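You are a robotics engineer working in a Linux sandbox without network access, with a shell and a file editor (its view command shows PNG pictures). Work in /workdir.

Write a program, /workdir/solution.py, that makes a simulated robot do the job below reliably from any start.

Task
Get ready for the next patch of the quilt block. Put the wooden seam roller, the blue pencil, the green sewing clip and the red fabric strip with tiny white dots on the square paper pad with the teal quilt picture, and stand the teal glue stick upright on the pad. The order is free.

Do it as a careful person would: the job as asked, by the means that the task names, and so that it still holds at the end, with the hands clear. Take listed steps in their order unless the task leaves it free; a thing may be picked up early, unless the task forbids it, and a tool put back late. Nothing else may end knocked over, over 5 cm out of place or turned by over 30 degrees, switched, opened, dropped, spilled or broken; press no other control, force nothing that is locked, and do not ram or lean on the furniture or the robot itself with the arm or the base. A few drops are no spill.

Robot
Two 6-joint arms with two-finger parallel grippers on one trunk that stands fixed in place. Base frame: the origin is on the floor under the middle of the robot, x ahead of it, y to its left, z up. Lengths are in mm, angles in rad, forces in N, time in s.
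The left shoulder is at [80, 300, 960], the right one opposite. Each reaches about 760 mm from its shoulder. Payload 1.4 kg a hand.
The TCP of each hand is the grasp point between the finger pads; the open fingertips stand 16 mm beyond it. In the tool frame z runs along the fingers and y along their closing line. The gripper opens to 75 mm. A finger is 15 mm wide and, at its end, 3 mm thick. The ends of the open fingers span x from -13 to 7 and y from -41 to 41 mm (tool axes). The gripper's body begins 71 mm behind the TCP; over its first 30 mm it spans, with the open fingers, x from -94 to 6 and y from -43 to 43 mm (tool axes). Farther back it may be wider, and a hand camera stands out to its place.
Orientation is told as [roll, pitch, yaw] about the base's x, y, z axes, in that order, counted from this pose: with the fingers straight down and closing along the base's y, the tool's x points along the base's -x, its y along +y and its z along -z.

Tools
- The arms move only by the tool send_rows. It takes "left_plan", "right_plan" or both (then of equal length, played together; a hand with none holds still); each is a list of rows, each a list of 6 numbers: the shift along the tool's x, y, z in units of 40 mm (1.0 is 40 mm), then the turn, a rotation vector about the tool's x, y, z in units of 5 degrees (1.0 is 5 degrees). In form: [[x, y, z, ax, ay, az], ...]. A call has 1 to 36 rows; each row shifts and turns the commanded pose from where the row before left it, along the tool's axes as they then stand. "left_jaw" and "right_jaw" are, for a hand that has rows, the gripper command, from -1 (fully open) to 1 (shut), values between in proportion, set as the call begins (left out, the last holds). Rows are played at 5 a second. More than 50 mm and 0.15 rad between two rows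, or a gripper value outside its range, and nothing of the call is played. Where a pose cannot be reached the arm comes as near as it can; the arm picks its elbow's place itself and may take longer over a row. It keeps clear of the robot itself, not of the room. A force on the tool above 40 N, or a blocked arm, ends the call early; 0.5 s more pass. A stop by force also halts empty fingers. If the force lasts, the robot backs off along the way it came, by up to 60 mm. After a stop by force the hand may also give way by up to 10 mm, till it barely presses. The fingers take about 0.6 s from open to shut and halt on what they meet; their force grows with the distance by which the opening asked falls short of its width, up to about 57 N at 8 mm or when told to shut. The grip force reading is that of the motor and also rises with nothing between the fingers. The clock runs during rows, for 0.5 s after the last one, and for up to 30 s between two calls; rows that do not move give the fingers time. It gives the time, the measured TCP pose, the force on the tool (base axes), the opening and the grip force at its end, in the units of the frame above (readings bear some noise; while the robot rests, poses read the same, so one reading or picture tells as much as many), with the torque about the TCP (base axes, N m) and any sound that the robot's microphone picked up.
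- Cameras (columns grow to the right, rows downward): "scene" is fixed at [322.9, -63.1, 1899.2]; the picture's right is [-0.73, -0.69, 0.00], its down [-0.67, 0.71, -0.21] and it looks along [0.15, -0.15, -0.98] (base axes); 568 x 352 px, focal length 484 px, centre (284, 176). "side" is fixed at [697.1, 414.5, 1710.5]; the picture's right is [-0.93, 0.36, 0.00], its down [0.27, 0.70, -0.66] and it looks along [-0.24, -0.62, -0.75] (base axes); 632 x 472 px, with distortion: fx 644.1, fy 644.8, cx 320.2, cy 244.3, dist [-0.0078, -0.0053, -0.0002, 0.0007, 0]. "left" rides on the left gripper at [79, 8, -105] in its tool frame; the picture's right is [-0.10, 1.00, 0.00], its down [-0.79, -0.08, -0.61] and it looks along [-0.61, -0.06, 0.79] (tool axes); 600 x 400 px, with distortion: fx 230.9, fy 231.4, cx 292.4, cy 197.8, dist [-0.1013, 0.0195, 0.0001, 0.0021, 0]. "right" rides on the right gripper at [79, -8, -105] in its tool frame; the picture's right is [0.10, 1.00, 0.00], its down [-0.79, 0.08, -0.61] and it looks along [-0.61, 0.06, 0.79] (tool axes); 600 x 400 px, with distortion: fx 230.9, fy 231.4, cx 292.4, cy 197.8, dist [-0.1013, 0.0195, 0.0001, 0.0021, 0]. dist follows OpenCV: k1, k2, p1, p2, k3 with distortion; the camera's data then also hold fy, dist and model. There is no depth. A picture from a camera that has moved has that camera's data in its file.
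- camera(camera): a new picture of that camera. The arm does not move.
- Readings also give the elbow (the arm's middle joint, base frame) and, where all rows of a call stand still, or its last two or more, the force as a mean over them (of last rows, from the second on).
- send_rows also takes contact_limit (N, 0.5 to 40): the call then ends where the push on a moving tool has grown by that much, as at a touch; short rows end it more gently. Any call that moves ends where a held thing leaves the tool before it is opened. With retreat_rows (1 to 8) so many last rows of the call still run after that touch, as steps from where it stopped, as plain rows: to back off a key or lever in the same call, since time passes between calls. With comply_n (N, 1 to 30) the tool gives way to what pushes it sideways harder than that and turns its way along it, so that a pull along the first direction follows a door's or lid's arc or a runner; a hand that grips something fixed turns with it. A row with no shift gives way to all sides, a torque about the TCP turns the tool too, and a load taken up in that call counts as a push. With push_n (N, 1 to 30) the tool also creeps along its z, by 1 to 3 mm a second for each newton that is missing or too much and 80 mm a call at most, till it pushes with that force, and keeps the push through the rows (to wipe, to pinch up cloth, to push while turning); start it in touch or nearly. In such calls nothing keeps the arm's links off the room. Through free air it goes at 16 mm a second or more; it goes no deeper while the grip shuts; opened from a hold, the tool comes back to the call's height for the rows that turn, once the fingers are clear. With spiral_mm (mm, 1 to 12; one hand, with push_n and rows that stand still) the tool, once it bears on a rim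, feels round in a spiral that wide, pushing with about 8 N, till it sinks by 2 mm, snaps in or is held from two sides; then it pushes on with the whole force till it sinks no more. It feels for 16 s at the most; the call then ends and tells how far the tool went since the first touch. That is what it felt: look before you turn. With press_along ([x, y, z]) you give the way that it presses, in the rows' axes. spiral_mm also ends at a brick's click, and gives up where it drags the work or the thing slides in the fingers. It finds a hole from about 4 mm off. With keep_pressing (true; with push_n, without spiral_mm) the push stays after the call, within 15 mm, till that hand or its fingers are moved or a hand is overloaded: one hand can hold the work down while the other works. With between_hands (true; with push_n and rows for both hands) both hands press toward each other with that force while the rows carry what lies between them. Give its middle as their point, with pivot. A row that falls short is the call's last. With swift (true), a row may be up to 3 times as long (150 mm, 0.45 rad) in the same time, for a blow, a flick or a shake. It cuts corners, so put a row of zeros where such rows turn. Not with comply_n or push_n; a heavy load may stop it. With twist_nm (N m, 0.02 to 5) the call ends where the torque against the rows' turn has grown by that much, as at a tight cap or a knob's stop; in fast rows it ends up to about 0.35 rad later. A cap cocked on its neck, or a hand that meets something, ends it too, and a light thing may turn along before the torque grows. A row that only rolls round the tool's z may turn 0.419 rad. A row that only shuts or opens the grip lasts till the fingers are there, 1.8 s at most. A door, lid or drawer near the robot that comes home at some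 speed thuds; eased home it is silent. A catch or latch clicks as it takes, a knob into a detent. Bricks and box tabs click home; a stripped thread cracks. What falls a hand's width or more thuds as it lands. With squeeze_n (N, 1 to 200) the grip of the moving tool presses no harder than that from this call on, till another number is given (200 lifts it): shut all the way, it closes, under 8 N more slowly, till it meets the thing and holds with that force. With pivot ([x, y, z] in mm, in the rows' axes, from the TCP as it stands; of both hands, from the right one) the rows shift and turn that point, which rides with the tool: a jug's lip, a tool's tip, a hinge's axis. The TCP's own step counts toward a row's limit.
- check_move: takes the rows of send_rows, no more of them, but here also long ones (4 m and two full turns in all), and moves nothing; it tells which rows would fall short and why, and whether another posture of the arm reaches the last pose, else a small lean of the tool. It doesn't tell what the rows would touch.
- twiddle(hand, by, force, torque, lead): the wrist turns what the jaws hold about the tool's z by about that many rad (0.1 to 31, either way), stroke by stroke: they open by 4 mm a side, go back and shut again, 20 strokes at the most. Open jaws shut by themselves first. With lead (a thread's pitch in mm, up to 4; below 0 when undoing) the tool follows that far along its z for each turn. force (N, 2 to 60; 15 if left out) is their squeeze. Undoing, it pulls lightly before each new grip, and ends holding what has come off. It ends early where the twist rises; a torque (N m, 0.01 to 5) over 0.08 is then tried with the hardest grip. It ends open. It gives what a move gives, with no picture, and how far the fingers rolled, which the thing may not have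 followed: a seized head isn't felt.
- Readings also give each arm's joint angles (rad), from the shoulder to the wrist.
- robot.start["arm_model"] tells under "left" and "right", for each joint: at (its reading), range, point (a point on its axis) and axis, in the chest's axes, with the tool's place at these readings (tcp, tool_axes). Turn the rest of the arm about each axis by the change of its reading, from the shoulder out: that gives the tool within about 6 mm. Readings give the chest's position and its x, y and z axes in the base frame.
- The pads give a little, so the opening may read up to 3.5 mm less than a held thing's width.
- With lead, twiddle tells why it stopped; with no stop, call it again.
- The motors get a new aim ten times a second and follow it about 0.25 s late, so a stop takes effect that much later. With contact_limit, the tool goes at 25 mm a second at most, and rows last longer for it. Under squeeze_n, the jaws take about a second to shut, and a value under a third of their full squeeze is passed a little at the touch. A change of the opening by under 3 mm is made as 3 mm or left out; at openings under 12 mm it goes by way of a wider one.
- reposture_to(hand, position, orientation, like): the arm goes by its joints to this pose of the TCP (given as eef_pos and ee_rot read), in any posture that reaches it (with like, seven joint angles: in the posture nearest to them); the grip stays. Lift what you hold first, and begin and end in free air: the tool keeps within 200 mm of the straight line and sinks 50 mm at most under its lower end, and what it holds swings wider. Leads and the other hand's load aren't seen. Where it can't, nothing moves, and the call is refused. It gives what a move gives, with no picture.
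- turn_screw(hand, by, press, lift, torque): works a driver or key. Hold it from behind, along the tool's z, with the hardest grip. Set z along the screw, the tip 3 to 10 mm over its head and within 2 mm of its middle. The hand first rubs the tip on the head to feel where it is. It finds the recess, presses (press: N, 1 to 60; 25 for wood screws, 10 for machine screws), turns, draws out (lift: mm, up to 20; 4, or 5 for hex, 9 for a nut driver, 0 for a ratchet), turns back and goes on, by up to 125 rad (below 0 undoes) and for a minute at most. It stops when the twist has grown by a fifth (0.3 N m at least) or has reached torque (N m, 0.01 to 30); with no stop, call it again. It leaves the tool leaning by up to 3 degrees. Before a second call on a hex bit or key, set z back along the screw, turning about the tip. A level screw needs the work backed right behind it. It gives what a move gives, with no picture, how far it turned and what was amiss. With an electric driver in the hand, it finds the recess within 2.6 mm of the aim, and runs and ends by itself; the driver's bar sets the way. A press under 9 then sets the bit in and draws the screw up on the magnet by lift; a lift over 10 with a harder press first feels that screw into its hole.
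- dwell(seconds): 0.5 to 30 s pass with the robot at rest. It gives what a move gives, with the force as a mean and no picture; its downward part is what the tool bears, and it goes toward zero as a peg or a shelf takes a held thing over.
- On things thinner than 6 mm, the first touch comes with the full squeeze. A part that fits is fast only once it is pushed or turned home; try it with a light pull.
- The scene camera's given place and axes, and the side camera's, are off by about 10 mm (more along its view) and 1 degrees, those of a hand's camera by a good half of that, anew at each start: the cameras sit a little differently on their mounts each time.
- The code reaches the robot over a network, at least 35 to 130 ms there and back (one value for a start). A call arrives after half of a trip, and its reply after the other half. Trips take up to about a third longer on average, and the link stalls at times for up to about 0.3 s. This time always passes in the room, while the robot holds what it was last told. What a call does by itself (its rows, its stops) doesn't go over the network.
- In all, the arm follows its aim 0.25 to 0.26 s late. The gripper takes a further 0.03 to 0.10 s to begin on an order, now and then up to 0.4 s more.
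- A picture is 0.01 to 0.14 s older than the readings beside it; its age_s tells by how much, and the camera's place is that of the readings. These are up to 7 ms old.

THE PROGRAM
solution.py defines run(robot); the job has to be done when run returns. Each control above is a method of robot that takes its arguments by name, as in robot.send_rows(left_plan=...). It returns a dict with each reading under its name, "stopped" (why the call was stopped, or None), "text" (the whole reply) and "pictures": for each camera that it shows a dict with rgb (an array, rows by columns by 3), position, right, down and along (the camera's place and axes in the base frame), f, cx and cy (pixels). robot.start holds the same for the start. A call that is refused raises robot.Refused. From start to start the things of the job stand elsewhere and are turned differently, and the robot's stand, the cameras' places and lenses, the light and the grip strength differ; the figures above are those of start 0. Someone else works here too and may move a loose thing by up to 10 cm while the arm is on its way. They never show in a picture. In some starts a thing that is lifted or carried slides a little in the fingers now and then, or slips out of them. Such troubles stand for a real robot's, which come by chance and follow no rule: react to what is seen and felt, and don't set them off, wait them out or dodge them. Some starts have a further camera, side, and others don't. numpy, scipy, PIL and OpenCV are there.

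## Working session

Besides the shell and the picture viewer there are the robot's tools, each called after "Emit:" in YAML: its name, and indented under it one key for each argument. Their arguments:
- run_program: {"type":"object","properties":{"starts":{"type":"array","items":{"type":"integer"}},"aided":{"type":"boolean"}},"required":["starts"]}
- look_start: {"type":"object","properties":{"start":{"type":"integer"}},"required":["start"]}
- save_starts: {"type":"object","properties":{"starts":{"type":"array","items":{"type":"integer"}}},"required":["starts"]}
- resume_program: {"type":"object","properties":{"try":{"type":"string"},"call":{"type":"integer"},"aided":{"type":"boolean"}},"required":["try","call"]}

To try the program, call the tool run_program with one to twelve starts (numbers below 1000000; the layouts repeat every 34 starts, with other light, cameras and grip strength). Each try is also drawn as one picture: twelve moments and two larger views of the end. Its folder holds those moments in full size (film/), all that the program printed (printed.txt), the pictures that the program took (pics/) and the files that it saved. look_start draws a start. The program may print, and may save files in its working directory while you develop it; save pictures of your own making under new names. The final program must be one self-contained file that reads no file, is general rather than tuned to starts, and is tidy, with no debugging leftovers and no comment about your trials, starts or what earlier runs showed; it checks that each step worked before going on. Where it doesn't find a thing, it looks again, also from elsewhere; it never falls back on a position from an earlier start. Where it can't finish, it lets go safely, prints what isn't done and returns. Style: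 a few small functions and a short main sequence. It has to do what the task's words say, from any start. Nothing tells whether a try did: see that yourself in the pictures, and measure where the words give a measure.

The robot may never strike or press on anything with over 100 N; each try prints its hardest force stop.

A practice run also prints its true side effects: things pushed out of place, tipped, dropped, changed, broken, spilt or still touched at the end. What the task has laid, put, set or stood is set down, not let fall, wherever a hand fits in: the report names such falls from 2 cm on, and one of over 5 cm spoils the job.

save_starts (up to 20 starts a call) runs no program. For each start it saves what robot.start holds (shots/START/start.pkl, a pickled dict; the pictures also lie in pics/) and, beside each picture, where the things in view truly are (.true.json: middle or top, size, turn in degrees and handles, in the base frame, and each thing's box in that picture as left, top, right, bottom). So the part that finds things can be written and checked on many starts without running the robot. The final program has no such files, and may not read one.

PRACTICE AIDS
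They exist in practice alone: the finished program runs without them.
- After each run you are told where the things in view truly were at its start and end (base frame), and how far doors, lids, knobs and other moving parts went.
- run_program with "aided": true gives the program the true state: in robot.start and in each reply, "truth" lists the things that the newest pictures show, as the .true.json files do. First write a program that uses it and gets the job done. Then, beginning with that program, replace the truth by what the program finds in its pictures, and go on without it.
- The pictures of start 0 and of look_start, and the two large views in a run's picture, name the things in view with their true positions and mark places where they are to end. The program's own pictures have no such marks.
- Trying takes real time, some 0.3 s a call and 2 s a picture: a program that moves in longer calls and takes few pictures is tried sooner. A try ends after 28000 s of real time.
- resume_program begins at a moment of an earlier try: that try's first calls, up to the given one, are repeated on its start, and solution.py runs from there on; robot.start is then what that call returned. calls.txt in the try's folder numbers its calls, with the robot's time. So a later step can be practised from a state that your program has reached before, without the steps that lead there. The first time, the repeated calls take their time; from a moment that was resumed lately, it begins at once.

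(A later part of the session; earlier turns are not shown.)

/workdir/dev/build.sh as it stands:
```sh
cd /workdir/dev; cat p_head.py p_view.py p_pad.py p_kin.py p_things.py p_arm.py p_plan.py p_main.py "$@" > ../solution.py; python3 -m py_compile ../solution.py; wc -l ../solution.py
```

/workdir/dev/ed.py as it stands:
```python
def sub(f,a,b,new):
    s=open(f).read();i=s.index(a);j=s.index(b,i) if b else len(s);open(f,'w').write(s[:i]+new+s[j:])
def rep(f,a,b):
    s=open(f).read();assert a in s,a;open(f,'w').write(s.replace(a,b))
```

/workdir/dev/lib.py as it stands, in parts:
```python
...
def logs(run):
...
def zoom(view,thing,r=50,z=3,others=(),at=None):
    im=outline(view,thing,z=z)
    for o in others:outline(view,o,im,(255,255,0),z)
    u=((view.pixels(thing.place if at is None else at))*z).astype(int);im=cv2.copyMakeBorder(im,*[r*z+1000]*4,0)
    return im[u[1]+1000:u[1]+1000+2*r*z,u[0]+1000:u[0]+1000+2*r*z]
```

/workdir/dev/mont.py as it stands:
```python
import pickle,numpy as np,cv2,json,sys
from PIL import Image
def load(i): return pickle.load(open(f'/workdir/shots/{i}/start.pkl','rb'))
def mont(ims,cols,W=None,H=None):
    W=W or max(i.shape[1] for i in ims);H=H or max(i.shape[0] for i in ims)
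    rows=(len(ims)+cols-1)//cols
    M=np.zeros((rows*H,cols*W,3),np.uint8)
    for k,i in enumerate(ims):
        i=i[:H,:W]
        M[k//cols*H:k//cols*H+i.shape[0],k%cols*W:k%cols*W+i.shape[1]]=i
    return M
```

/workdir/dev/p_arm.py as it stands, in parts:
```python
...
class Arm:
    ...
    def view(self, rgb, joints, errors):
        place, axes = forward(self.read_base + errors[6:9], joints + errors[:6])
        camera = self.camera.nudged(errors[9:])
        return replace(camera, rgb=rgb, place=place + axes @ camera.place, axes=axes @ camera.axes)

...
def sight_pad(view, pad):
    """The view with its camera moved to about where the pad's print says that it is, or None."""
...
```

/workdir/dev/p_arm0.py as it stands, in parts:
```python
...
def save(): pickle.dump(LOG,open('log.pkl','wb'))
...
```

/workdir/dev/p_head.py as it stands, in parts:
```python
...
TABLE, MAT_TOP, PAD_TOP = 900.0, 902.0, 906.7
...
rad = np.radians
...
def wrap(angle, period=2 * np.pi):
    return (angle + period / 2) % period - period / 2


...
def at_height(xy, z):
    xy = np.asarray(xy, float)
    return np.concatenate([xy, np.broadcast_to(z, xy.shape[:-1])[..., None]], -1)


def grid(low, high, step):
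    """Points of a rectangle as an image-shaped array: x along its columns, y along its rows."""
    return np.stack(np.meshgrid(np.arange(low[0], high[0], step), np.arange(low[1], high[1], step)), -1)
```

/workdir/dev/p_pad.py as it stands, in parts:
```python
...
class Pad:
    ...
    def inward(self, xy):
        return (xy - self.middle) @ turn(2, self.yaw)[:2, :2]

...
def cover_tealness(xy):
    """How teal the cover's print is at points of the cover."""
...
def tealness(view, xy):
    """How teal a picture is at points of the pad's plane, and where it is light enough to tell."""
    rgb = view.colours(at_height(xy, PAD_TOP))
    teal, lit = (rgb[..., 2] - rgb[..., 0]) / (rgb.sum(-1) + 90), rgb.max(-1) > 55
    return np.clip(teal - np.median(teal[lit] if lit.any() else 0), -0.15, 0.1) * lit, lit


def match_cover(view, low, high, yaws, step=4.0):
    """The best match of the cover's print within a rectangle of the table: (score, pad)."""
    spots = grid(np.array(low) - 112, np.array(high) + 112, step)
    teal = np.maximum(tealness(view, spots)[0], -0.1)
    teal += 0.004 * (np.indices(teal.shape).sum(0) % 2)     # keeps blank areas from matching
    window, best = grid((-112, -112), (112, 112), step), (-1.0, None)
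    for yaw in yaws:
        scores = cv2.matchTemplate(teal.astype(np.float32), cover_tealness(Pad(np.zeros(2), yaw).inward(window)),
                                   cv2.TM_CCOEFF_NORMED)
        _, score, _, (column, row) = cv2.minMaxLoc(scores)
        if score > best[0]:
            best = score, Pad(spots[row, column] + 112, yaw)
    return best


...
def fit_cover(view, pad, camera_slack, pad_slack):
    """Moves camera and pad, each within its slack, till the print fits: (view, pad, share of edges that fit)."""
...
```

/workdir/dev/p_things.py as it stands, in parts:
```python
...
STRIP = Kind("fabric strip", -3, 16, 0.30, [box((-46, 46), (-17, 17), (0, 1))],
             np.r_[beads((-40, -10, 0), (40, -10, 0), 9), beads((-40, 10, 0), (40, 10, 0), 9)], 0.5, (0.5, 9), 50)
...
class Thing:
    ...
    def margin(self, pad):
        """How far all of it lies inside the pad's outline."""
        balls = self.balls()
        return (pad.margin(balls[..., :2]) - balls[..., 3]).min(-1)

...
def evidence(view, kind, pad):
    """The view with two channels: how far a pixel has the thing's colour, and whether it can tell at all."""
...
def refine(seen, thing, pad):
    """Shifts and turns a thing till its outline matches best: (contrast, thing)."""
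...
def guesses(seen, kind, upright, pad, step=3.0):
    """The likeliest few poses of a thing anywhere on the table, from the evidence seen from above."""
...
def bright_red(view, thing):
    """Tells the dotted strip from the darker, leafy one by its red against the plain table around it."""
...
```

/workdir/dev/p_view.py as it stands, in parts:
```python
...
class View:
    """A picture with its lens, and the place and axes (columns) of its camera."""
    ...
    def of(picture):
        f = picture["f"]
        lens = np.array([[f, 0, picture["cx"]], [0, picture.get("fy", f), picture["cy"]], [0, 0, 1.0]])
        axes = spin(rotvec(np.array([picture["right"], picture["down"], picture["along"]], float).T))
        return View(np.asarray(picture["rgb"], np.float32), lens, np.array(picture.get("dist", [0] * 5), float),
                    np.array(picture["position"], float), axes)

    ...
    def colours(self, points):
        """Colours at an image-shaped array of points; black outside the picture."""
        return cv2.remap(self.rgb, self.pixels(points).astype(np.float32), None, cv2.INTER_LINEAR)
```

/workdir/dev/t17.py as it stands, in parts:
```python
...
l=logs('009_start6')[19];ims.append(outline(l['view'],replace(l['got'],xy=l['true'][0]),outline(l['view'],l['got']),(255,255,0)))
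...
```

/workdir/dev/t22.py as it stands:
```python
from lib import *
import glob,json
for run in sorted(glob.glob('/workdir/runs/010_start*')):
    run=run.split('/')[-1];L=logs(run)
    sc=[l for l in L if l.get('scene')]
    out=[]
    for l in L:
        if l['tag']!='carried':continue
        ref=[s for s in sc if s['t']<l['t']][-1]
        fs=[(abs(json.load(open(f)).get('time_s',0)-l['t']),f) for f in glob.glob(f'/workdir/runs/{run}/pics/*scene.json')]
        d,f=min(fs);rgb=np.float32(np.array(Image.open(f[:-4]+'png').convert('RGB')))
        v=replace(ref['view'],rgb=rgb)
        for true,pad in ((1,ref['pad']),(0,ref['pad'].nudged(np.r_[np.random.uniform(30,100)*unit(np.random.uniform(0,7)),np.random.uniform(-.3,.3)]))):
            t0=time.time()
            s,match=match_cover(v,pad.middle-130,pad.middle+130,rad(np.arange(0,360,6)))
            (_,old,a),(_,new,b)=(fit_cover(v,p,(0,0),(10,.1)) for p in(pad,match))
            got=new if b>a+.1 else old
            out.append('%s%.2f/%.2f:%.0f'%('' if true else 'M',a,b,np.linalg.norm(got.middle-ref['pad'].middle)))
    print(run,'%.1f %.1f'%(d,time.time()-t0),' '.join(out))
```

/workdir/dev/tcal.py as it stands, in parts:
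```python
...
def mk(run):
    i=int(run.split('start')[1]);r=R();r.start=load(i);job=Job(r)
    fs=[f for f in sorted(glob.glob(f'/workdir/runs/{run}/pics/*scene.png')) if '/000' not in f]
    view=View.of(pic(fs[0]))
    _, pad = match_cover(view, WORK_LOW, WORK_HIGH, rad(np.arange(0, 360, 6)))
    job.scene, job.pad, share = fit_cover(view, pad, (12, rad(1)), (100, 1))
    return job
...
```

```bash
cd /workdir/dev;  export OMP_NUM_THREADS=1 OPENBLAS_NUM_THREADS=1; head -8 ../runs/010_start4/calls.txt; python3 - <<'E'
from ed import *
rep('t22.py',"json.load(open(f)).get('time_s',0)","T.get(int(f.split('/')[-1][:3])+OFF,-9)")
rep('t22.py',"    out=[]\n","    out=[];T={int(x.split()[0]):float(x.split()[1]) for x in open(f'/workdir/runs/{run}/calls.txt')};OFF=1\n")
E
python3 t22.py
```

```text
1 3.6 s send_rows
2 7.0 s send_rows
3 7.1 s camera
4 12.0 s send_rows
5 12.1 s camera
6 16.3 s send_rows
7 16.4 s camera
8 23.7 s send_rows
010_start12 3.6 0.1 0.86/0.86:0 M0.24/0.86:0 0.84/0.84:0 M0.08/0.84:0 0.79/0.79:5 M0.14/0.79:5 0.69/0.69:1 M0.16/0.69:1 0.53/0.06:0 M0.09/0.07:48
010_start13 3.5 0.1 0.86/0.86:0 M0.10/0.86:0 0.84/0.84:0 M0.12/0.84:0 0.57/0.16:0 M0.19/0.13:51 0.67/0.67:0 M0.12/0.68:0 0.40/0.05:1 M0.13/0.07:84
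010_start14 6.2 0.1 0.86/0.86:0 M0.13/0.86:0 0.86/0.86:0 M0.16/0.86:0 0.84/0.85:0 M0.11/0.84:0 0.39/0.08:1 M0.06/0.09:89 0.63/0.12:0 M0.05/0.63:0
010_start15 4.7 0.1 0.86/0.86:0 M0.12/0.86:0 0.84/0.85:0 M0.15/0.84:0 0.83/0.83:0 M0.14/0.83:0 0.29/0.30:5 M0.08/0.30:5 0.37/0.36:1 M0.06/0.36:1
010_start17 0.2 0.1 0.86/0.86:0 M0.07/0.86:0 0.86/0.86:0 M0.12/0.86:0 0.45/0.08:0 M0.07/0.08:70 0.38/0.08:2 M0.16/0.10:107 0.43/0.14:1 M0.11/0.13:35
010_start18 0.0 0.1 0.79/0.80:0 M0.23/0.79:0 0.75/0.74:0 M0.09/0.75:0 0.74/0.74:0 M0.03/0.74:0 0.53/0.12:0 M0.13/0.09:28 0.42/0.07:1 M0.08/0.42:1
010_start3 10.3 0.1 0.86/0.86:0 M0.12/0.86:0 0.83/0.83:0 M0.11/0.83:0 0.82/0.82:0 M0.05/0.82:0 0.68/0.68:1 M0.11/0.68:1 0.78/0.78:1 M0.13/0.78:1
010_start4 0.2 0.1 0.85/0.85:0 M0.13/0.86:0 0.83/0.83:0 M0.07/0.83:0 0.68/0.69:0 M0.16/0.68:0 0.36/0.08:4 M0.07/0.07:90 0.30/0.05:4 M0.05/0.04:43
```

```bash
cd /workdir/dev;  export OMP_NUM_THREADS=1 OPENBLAS_NUM_THREADS=1; ls ../runs/010_start4/pics | grep scene.png | tr '\n' ' '; grep camera ../runs/010_start4/calls.txt | awk '{printf "%s ",$1}'; echo; sed -i 's/OFF=1/OFF=-1/' t22.py; python3 t22.py
```

```text
000_scene.png 004_scene.png 024_scene.png 044_scene.png 045_scene.png 062_scene.png 078_scene.png 097_scene.png 111_scene.png 127_scene.png 142_scene.png 156_scene.png 170_scene.png 185_scene.png 199_scene.png 200_scene.png 3 5 7 9 11 13 15 17 19 21 23 25 27 29 31 32 35 38 45 46 57 59 61 65 68 75 76 86 88 90 93 102 103 114 116 118 121 129 130 140 142 145 148 156 157 167 169 170 172 174 
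010_start12 0.2 0.1 0.86/0.86:0 M0.11/0.86:0 0.84/0.84:0 M0.17/0.84:0 0.79/0.79:5 M0.14/0.79:5 0.69/0.69:1 M0.12/0.69:1 0.53/0.06:0 M0.12/0.11:80
010_start13 0.3 0.1 0.86/0.86:0 M0.31/0.86:0 0.84/0.84:0 M0.16/0.84:0 0.83/0.83:0 M0.15/0.83:0 0.67/0.67:0 M0.14/0.67:0 0.40/0.05:1 M0.09/0.39:1
010_start14 2.6 0.1 0.86/0.86:0 M0.07/0.86:0 0.86/0.86:0 M0.13/0.86:0 0.84/0.85:0 M0.09/0.85:0 0.39/0.08:1 M0.09/0.09:67 0.63/0.12:0 M0.13/0.09:46
010_start15 2.4 0.1 0.86/0.86:0 M0.12/0.86:0 0.84/0.85:0 M0.16/0.84:0 0.83/0.83:0 M0.07/0.83:0 0.29/0.30:5 M0.08/0.30:5 0.37/0.36:1 M0.07/0.36:1
010_start17 0.0 0.1 0.86/0.86:0 M0.13/0.86:0 0.86/0.86:0 M0.18/0.86:0 0.84/0.84:0 M0.12/0.84:0 0.38/0.08:2 M0.13/0.09:85 0.43/0.14:1 M0.08/0.14:44
010_start18 8.9 0.1 0.80/0.81:0 M0.12/0.79:0 0.75/0.74:0 M0.19/0.74:0 0.74/0.74:0 M0.10/0.74:0 0.53/0.12:0 M0.13/0.12:36 0.42/0.07:1 M0.06/0.39:1
010_start3 5.4 0.1 0.86/0.86:0 M0.08/0.86:0 0.83/0.83:0 M0.14/0.83:0 0.82/0.82:0 M0.09/0.82:0 0.68/0.68:1 M0.07/0.68:1 0.78/0.78:1 M0.17/0.78:1
010_start4 0.0 0.1 0.84/0.84:0 M0.12/0.84:0 0.83/0.83:0 M0.11/0.83:0 0.78/0.78:0 M0.16/0.78:0 0.36/0.08:4 M0.05/0.08:83 0.30/0.05:4 M0.09/0.03:37
```

```bash
cd /workdir/dev;  export OMP_NUM_THREADS=1 OPENBLAS_NUM_THREADS=1; cat > t22.py <<'E'
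from lib import *
import glob,json,sys
def match2(view, low, high, yaws, floor, step=4.0,k=1):
    spots = grid(np.array(low) - 112, np.array(high) + 112, step)
    teal = np.maximum(tealness(view, spots)[0], floor)
    teal += 0.004 * (np.indices(teal.shape).sum(0) % 2)
    window, out = grid((-112, -112), (112, 112), step), []
    for yaw in yaws:
        scores = cv2.matchTemplate(teal.astype(np.float32), np.maximum(cover_tealness(Pad(np.zeros(2), yaw).inward(window)),floor*15),cv2.TM_CCOEFF_NORMED)
        _, score, _, (column, row) = cv2.minMaxLoc(scores)
        out.append((score, Pad(spots[row, column] + 112, yaw)))
    return sorted(out,key=lambda a:-a[0])[:k]
ims=[];tot={}
for run in sorted(glob.glob('/workdir/runs/010_start*')+glob.glob('/workdir/runs/009_start*')):
    run=run.split('/')[-1];L=logs(run)
    sc=[l for l in L if l.get('scene')];pad=sc[0]['pad'];out=[]
    for f in sorted(glob.glob(f'/workdir/runs/{run}/pics/*scene.png'))[5:]:
        v=replace(sc[0]['view'],rgb=np.float32(np.array(Image.open(f).convert('RGB'))))
        s=''
        _,old,a=fit_cover(v,pad,(0,0),(10,.1))
        for floor in(-.1,-.02,0):
            c=match2(v,pad.middle-130,pad.middle+130,rad(np.arange(0,360,6)),floor,k=4)
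            fits=[fit_cover(v,p,(0,0),(10,.1))[1:] for _,p in c]
            good=lambda p:np.linalg.norm(p.middle-pad.middle)<20 and abs(wrap(p.yaw-pad.yaw))<.1
            best=max(fits,key=itemgetter(1))
            tot.setdefault(floor,[]).append((good(fits[0][0]),good(best[0]),0 if good(best[0]) else best[1]-a))
            s+='Y' if good(fits[0][0]) else 'y' if good(best[0]) else '-'
        if good(best[0]) and best[1]>.3:pad=best[0]
        out.append(s+'%02.0f'%(100*a))
        if run=='010_start4':ims.append(zoom(v,None,r=40,z=3,at=np.r_[pad.middle,907]))
    print(run,' '.join(out))
for k,v in tot.items():v=np.array(v);print(k,v[:,:2].mean(0),v[:,2].max())
Image.fromarray(mont(ims,6)).save('z.png')
E
python3 t22.py
```

```text
009_start10 YYY53 YYY86 y--42 YYY83 YYY57 YYY77 YYY78 YYY78 ---21 YYY63 ---29 -YY56 -YY57
009_start11 YYY99 YYY99 YYY69 YYY90 YYY91 -yY39 YYY91 --Y36 YYY87 -YY49 yYY78 ---33 -YY76 -YY75
009_start12 YYY86 YYY74 YYY86 YYY66 YYY84 YYY84 ---39 YYY82 ---49 -YY71 Y--44 -YY73 -YY72
009_start3 YYY86 YYY86 YYY86 YYY86 YYY86 YYY86 YYY86 YYY53 yYY77 -YY77 yYY77 yYY77 yYY76 yYY76 yYY77 yYY77 yYY77 yYY77 ---43 --Y66 ---49 ---62 ---63
009_start4 YYY86 ---22 YYY78 -YY47 YYY76 YYY78 ---36 YYY77 ---30 -YY68 -YY59 -YY62 -YY61
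009_start6 YYY97 YYY58 -YY78 ---27 -YY79 ---29 -YY76 ---51 -YY68 -YY52 -YY65 -YY66
009_start8 YYY54 YYY83 ---34 YYY83 Y--34 -YY82 ---42 -yY71 ---29 -yY66 -yY64
009_start9 ---56 YYY80 ---34 YYY79 --y33 YYY76 YYY76 -YY54 --Y53 --Y32 ---49 ---49
010_start12 ---45 YYY84 YYY79 YYY82 YYY69 YYY79 ---54 -YY74 -YY68 -yY73 -yY73
010_start13 YYY73 YYY84 ---57 YYY83 YYY67 YYY83 yY-39 -YY67 -YY45 -YY59 -YY60
010_start14 ---38 YYY86 ---38 YYY84 YYY84 ---39 YYY76 -YY63 -YY64 YYY55 -YY62 -YY63
010_start15 YYY47 YYY85 Yyy57 YYY83 YYY29 YYY82 YYy36 YYY75 YYY61 YYY66 YYY66
010_start17 YYY73 YYY43 -YY45 YYY84 ---38 YYY81 -y-42 -YY68 --y37 -YY66 -YY64
010_start18 YYY59 YYY48 ---51 YYY74 -yY53 YYY69 -YY42 YYY68 ---57 -YY64 -YY65
010_start3 YYY76 YYY83 YYY77 YYY82 YYY81 YYY68 YYY79 YYY78 YYY76 YYY74 YYY69 YYY69
010_start4 ---59 YYY83 YYY68 YYY78 ---36 YYY80 ---30 -YY69 -YY46 -YY68 -YY70
-0.1 [0.48 0.54] 0.0
-0.02 [0.74 0.79] 0.0
0 [0.79 0.81] 0.0
```

View /workdir/dev/z.png

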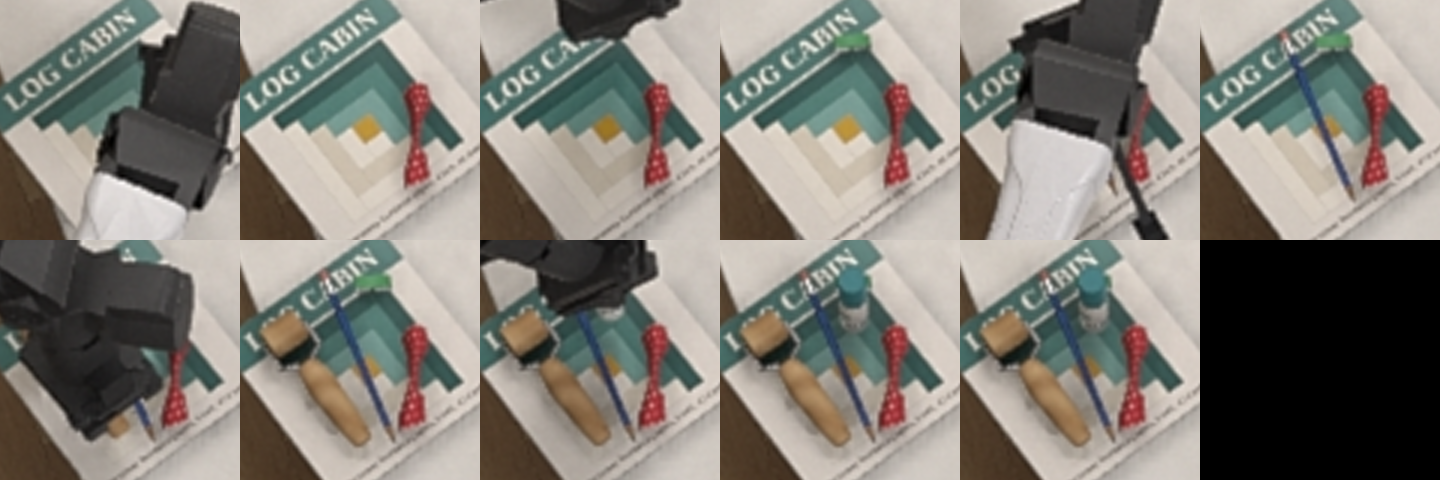

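```bash
cd /workdir/dev;  export OMP_NUM_THREADS=1 OPENBLAS_NUM_THREADS=1; cat > t23.py <<'E'
from lib import *
import glob,json,sys
def match2(view, low, high, yaws, var, step=4.0):
    spots = grid(np.array(low) - 112, np.array(high) + 112, step)
    teal,lit = tealness(view, spots)
    if var==0:teal=np.maximum(teal,0)
    if var==1:teal=np.where(lit&(teal>-.06),np.maximum(teal,0),.03)
    if var==2:teal=np.where(lit&(teal>-.06),np.clip(teal,0,.06),.025)
    if var==3:
        rgb=view.colours(at_height(spots,PAD_TOP));dark=(rgb.max(-1)<0.45*np.median(rgb.max(-1)))&(teal<.05)
        teal=np.where(lit&~dark&(teal>-.06),np.clip(teal,0,.08),.03)
    teal += 0.004 * (np.indices(teal.shape).sum(0) % 2)
    window, out = grid((-112, -112), (112, 112), step), []
    for yaw in yaws:
        scores = cv2.matchTemplate(teal.astype(np.float32), np.maximum(cover_tealness(Pad(np.zeros(2), yaw).inward(window)),0),cv2.TM_CCOEFF_NORMED)
        _, score, _, (column, row) = cv2.minMaxLoc(scores)
        out.append((score, Pad(spots[row, column] + 112, yaw)))
    return max(out,key=lambda a:a[0])
tot={}
for run in sorted(glob.glob('/workdir/runs/010_start*')+glob.glob('/workdir/runs/009_start*')):
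    run=run.split('/')[-1];L=logs(run)
    sc=[l for l in L if l.get('scene')];pad=sc[0]['pad'];out=[]
    for f in sorted(glob.glob(f'/workdir/runs/{run}/pics/*scene.png'))[5:]:
        v=replace(sc[0]['view'],rgb=np.float32(np.array(Image.open(f).convert('RGB'))))
        s=''
        _,old,a=fit_cover(v,pad,(0,0),(10,.1));npad=pad
        for var in range(4):
            c,m=match2(v,pad.middle-130,pad.middle+130,rad(np.arange(0,360,6)),var)
            _,p,b=fit_cover(v,m,(0,0),(10,.1))
            good=np.linalg.norm(p.middle-pad.middle)<20 and abs(wrap(p.yaw-pad.yaw))<.1
            tot.setdefault(var,[]).append((good,0 if good else b-a));s+='-Y'[int(good)]
            if good and b>.3:npad=p
        pad=npad;out.append(s)
    print(run,' '.join(out))
for k,v in tot.items():v=np.array(v);print(k,v[:,0].mean(0),v[:,1].max())
E
python3 t23.py; cat t15.py; cat t17.py
```

```text
009_start10 YYY- YYYY ---Y YYYY YYYY YYYY YYYY YYYY ---- YYYY --Y- YYYY YYYY
009_start11 YYYY YYYY YYYY YYYY YYYY Y--Y YYYY YYYY YYYY YYYY YYYY ---- YYYY YYYY
009_start12 YYYY YYYY YYYY YYYY YYYY YYYY ---- YYYY ---- YYYY ---- YYYY YYYY
009_start3 YYYY YYYY YYYY YYYY YYYY YYYY YYYY YYYY YYYY YYYY YYYY YYYY YYYY YYYY YYYY YYYY YYYY YYYY ---- YYYY ---- -YYY -YYY
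009_start4 YYYY ---- YYYY YYYY YYYY YYYY ---- YYYY ---- YYYY YYYY YYYY YYYY
009_start6 YYYY YYYY YYYY -YYY YYYY -YYY YYYY -YYY YYYY YYYY YYYY YYYY
009_start8 YYYY YYYY -YYY YYYY ---- YYYY ---- YYYY ---- YYYY YYYY
009_start9 -YYY YYYY ---Y YYYY ---- YYYY YYYY YYYY YYYY YYYY --YY --YY
010_start12 -YY- YYYY YYYY YYYY YYYY YYYY ---- YYYY YYYY YYYY YYYY
010_start13 YYYY YYYY ---- YYYY YYYY YYYY -YYY YYYY YYYY YYYY YYYY
010_start14 -YY- YYYY -YYY YYYY YYYY -YYY YYYY YYYY YYYY YYYY YYYY YYYY
010_start15 YYY- YYYY ---- YYYY Y--- YYYY -YYY YYYY YYYY YYYY YYYY
010_start17 YYYY YYYY YYY- YYYY ---- YYYY ---- YYYY ---- YYYY YYYY
010_start18 YYYY YYYY -YYY YYYY YYYY YYYY Y--- YYYY -Y-- YYYY YYYY
010_start3 YYYY YYYY YYYY YYYY YYYY Y--- YYYY YYYY YYYY YYYY YYYY YYYY
010_start4 -YYY YYYY YYYY YYYY ---- YYYY ---- YYYY YYYY YYYY YYYY
0 0.7860696517412935 0.0
1 0.845771144278607 0.0
2 0.8557213930348259 0.0
3 0.8407960199004975 0.0
from lib import *
S=pickle.load(open('scene.pkl','rb'));out=[]
for i in range(20):
    v,pad0,T=S[i];st=load(i);view=replace(View.of(st['pictures']['scene']),rgb=V(v).rgb)
    _, pad = match_cover(view, WORK_LOW, WORK_HIGH, rad(np.arange(0, 360, 6)))
    sc,pad,share=fit_cover(view, pad, (15, rad(.3)), (100, 1))
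    tp=T['foundation paper pad'];tp=Pad(np.array(tp['centre'][:2]),rad(tp['yaw']));e=[]
    for k in KINDS:
        t=T[{'fabric strip':'dotted fabric strip'}.get(k.name,k.name)];xy=pad.outward(tp.inward(np.array(t['centre'][:2])));y=rad(t.get('yaw',-6))+pad.yaw-tp.yaw
        g=find(sc,k,None,pad);e.append(np.linalg.norm(g.xy-xy-(k is ROLLER)*10*unit(y)) if g else -1)
    print(i,'%.2f'%share,(pad.middle-Pad(**pad0).middle).round(1),'%.1f'%np.degrees(wrap(pad.yaw-tp.yaw,np.pi/2)),np.round(e))
from lib import *
L=logs('009_start3');ims=[]
for i in (1,2,3,35,36):
    l=L[i];tr=replace(l['got'],xy=l['true'][0]);ims.append(outline(l['view'],tr,outline(l['view'],l['got']),(255,255,0)))
l=logs('009_start6')[19];ims.append(outline(l['view'],replace(l['got'],xy=l['true'][0]),outline(l['view'],l['got']),(255,255,0)))
Image.fromarray(mont(ims,3)).save('z.png')
```

```bash
cd /workdir/dev;  export OMP_NUM_THREADS=1 OPENBLAS_NUM_THREADS=1; cat > t24.py <<'E'
from lib import *
import glob,json
res=[]
for run in sorted(glob.glob('/workdir/runs/010_start*')+glob.glob('/workdir/runs/009_start*')):
    L=logs(run.split('/')[-1]);pad=[l for l in L if l.get('scene')][0]['pad'];s=''
    for f in sorted(glob.glob(run+'/pics/*left.png'))[1:7]+sorted(glob.glob(run+'/pics/*right.png'))[1:7]:
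        d=json.load(open(f[:-3]+'json'));d['rgb']=np.array(Image.open(f).convert('RGB'))
        if 'dist' not in d:d={**json.load(open(run+'/pics/000_'+f.split('_')[-1][:-3]+'json')),**d}
        s+='s' if sight_pad(View.of(d),pad) else '-'
    res.append(s)
print(res,sum(r.count('s') for r in res))
E
python3 t24.py; python3 - <<'E'
from ed import *
rep('p_pad.py','''    teal = np.maximum(tealness(view, spots)[0], -0.1)
    teal += 0.004 * (np.indices(teal.shape).sum(0) % 2)     # keeps blank areas from matching
''','''    teal, lit = tealness(view, spots)
    teal = np.where(lit & (teal > -0.06), teal.clip(0, 0.06), 0.025)    # what covers the print tells nothing
    teal += 0.004 * (np.indices(teal.shape).sum(0) % 2)                 # keeps blank areas from matching
''')
rep('p_pad.py','''        scores = cv2.matchTemplate(teal.astype(np.float32), cover_tealness(Pad(np.zeros(2), yaw).inward(window)),
                                   cv2.TM_CCOEFF_NORMED)
''','''        model = cover_tealness(Pad(np.zeros(2), yaw).inward(window)).clip(0)
        scores = cv2.matchTemplate(teal.astype(np.float32), model, cv2.TM_CCOEFF_NORMED)
''')
E
python3 t24.py; python3 t15.py
```

```text
['ssssssssssss', 'ssssssssssss', 'ssssssssssss', 'ssssssssssss', 'ssssssssssss', 'sss-ssss-sss', 'ssssssssssss', 'ssssssssssss', 'ssssssssssss', 'ssssssssssss', 'ssssssssssss', 'ssssssssssss', 'ssssssssssss', 'ssssssssssss', 'ssssssssssss', 'ssssssssssss'] 190
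['ssssssssssss', 'ssssssssssss', 'ssssssssssss', 'ssssssssssss', 'ssssssssssss', 'sss-ssssssss', 'ssssssssssss', 'ssssssssssss', 'ssssssssssss', 'ssssssssssss', 'ssssssssssss', 'ssssssssssss', 'ssssssssssss', 'ssssssssssss', 'ssssssssssss', 'ssssssssssss'] 191
0 0.96 [18.1  3.4] 0.9 [1. 2. 5. 1. 0.]
1 0.68 [13.4 -1.1] -0.1 [2. 3. 1. 4. 1.]
2 0.86 [ 2.3 -2. ] 1.0 [2. 1. 4. 2. 2.]
3 0.86 [-11.4   9.5] -0.3 [2. 2. 2. 4. 1.]
4 0.86 [10.7  2.5] 0.5 [4. 2. 5. 6. 4.]
5 0.86 [-7.4 -4.7] 0.1 [2. 2. 5. 1. 3.]
6 0.95 [-7.2  6.6] -0.2 [1. 0. 3. 2. 2.]
7 0.87 [-3.6 -2.4] 0.1 [2. 1. 3. 2. 2.]
8 0.91 [20.9 11.2] -0.2 [1. 2. 7. 1. 1.]
9 0.89 [-7.9 -1. ] 0.4 [1. 2. 4. 2. 2.]
10 0.72 [-28.6 -12.3] -0.2 [ 1. -1.  4.  1.  1.]
11 0.99 [-4.8 -5.8] -0.2 [2. 4. 8. 1. 2.]
12 0.86 [-7.6 15.3] -0.8 [ 2.  2. -1.  2.  2.]
13 0.86 [1.8 2.7] 0.5 [1. 1. 5. 2. 2.]
14 0.86 [ -3.3 -11.2] 0.3 [1. 3. 1. 3. 2.]
15 0.86 [-8.   6.7] -0.1 [2. 1. 6. 1. 2.]
16 0.86 [6.  4.8] -0.6 [2. 2. 5. 1. 2.]
17 0.86 [ 1.7 -7.7] 1.1 [2. 2. 4. 2. 2.]
18 0.79 [-21.8 -14.7] 0.2 [1. 1. 6. 1. 1.]
19 0.74 [-9.6 14.6] 1.3 [ 2.  2. -1.  2.  2.]
```

```bash
cd /workdir/dev;  export OMP_NUM_THREADS=1 OPENBLAS_NUM_THREADS=1; cat > t25.py <<'E'
from lib import *
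import glob,json,sys
res=[]
for run in sorted(glob.glob('/workdir/runs/010_start*')+glob.glob('/workdir/runs/009_start*'))[int(sys.argv[1])::2]:
    run=run.split('/')[-1];L=logs(run);true=None
    for i,l in enumerate(L):
        if l['tag']!='find':continue
        if l['kind']=='fabric strip' and l['true']:true=l['true'][0]
        if true is None:continue
        seen=evidence(l['view'],STRIP,l['pad'])
        for g in guesses(seen,STRIP,False,l['pad']):
            s,t=refine(seen,g,l['pad'])
            res.append((run,i,l['scene'],np.linalg.norm(t.xy-true),s,bright_red(l['view'],t),t.xy.round(),l['pad'].margin(t.xy)>0))
pickle.dump(res,open(f'r25_{sys.argv[1]}.pkl','wb'))
E
python3 t25.py 0 & python3 t25.py 1; wait; python3 - <<'E'
import pickle,numpy as np
R=pickle.load(open('r25_0.pkl','rb'))+pickle.load(open('r25_1.pkl','rb'))
print('false & bright, top');[print(r[:3],'%.0f %.2f'%r[3:5],r[6]) for r in sorted([r for r in R if r[3]>50 and r[5]],key=lambda r:-r[4])[:12]]
for sc in(0,1):
  for on in(0,1):
    T=[r for r in R if r[3]<20 and r[2]==sc and r[7]==on];print('scene',sc,'onpad',on,len(T),np.percentile([r[4] for r in T],[0,5,25,50,90]).round(2),'bright',np.mean([r[5] for r in T]).round(2))
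E
```

```text
false & bright, top
('009_start4', 32, np.False_) 352 0.73 [ 741. -128.]
('009_start6', 17, np.False_) 498 0.70 [ 724. -117.]
('010_start3', 33, np.False_) 428 0.67 [ 722. -119.]
('010_start4', 29, np.False_) 387 0.67 [ 746. -129.]
('010_start4', 6, np.False_) 383 0.66 [ 748. -131.]
('010_start15', 25, np.False_) 390 0.59 [ 741. -316.]
('010_start4', 7, np.False_) 382 0.58 [ 752. -123.]
('009_start11', 1, np.False_) 214 0.55 [ 723. -277.]
('009_start4', 2, np.False_) 235 0.55 [ 775. -127.]
('009_start11', 14, np.False_) 343 0.54 [ 722. -282.]
('009_start4', 8, np.False_) 370 0.54 [ 763. -128.]
('009_start12', 3, np.False_) 214 0.54 [ 712. -316.]
scene 0 onpad 0 120 [0.71 0.8  0.83 0.85 0.87] bright 1.0
scene 0 onpad 1 265 [0.39 0.44 0.58 0.71 0.89] bright 0.72
scene 1 onpad 0 41 [0.74 0.78 0.84 0.84 0.87] bright 1.0
scene 1 onpad 1 138 [0.39 0.43 0.47 0.68 0.88] bright 0.96
```

```bash
cd /workdir/dev;  export OMP_NUM_THREADS=1 OPENBLAS_NUM_THREADS=1; cat > t26.py <<'E'
from lib import *
R=pickle.load(open('r25_0.pkl','rb'))+pickle.load(open('r25_1.pkl','rb'))
F=sorted([r for r in R if r[3]>50 and r[5] and r[4]>.28],key=lambda r:-r[4])
print(len(F),sorted(int(r[6][0]) for r in F),[r for r in F if r[2]])
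print('not bright',sorted((int(r[6][0]),round(r[4],2)) for r in R if r[3]>50 and not r[5] and r[4]>.3 and r[6][0]<690 and not r[2])[:40])
N=[r for r in R if r[3]<20 and not r[5]][::12]
ims=[];C={}
for r in F[:6]+sorted(F,key=lambda r:r[6][0])[:6]+N[:6]:
    L=C.setdefault(r[0],logs(r[0]));l=L[r[1]];ims.append(zoom(l['view'],None,r=60,z=2,at=np.r_[r[6],901]))
Image.fromarray(mont(ims,6)).save('z.png')
E
python3 t26.py
```

```text
33 [396, 399, 428, 543, 710, 711, 712, 712, 717, 717, 721, 721, 721, 722, 722, 722, 722, 723, 724, 734, 741, 741, 745, 745, 746, 748, 749, 752, 758, 759, 763, 775, 783] []
not bright [(344, 0.5), (350, 0.33), (444, 0.39), (463, 0.3), (510, 0.31), (622, 0.75), (622, 0.75), (625, 0.71), (625, 0.77), (625, 0.77), (626, 0.66), (626, 0.77), (627, 0.78), (629, 0.66), (630, 0.7), (631, 0.52), (632, 0.57), (632, 0.62), (634, 0.57), (635, 0.62), (635, 0.73), (635, 0.77), (635, 0.78), (636, 0.76), (636, 0.76), (637, 0.75), (637, 0.76), (637, 0.76), (637, 0.8), (638, 0.8), (639, 0.59), (639, 0.62), (639, 0.73), (639, 0.77), (639, 0.77), (639, 0.78), (639, 0.78), (640, 0.69), (641, 0.57), (641, 0.63)]
```

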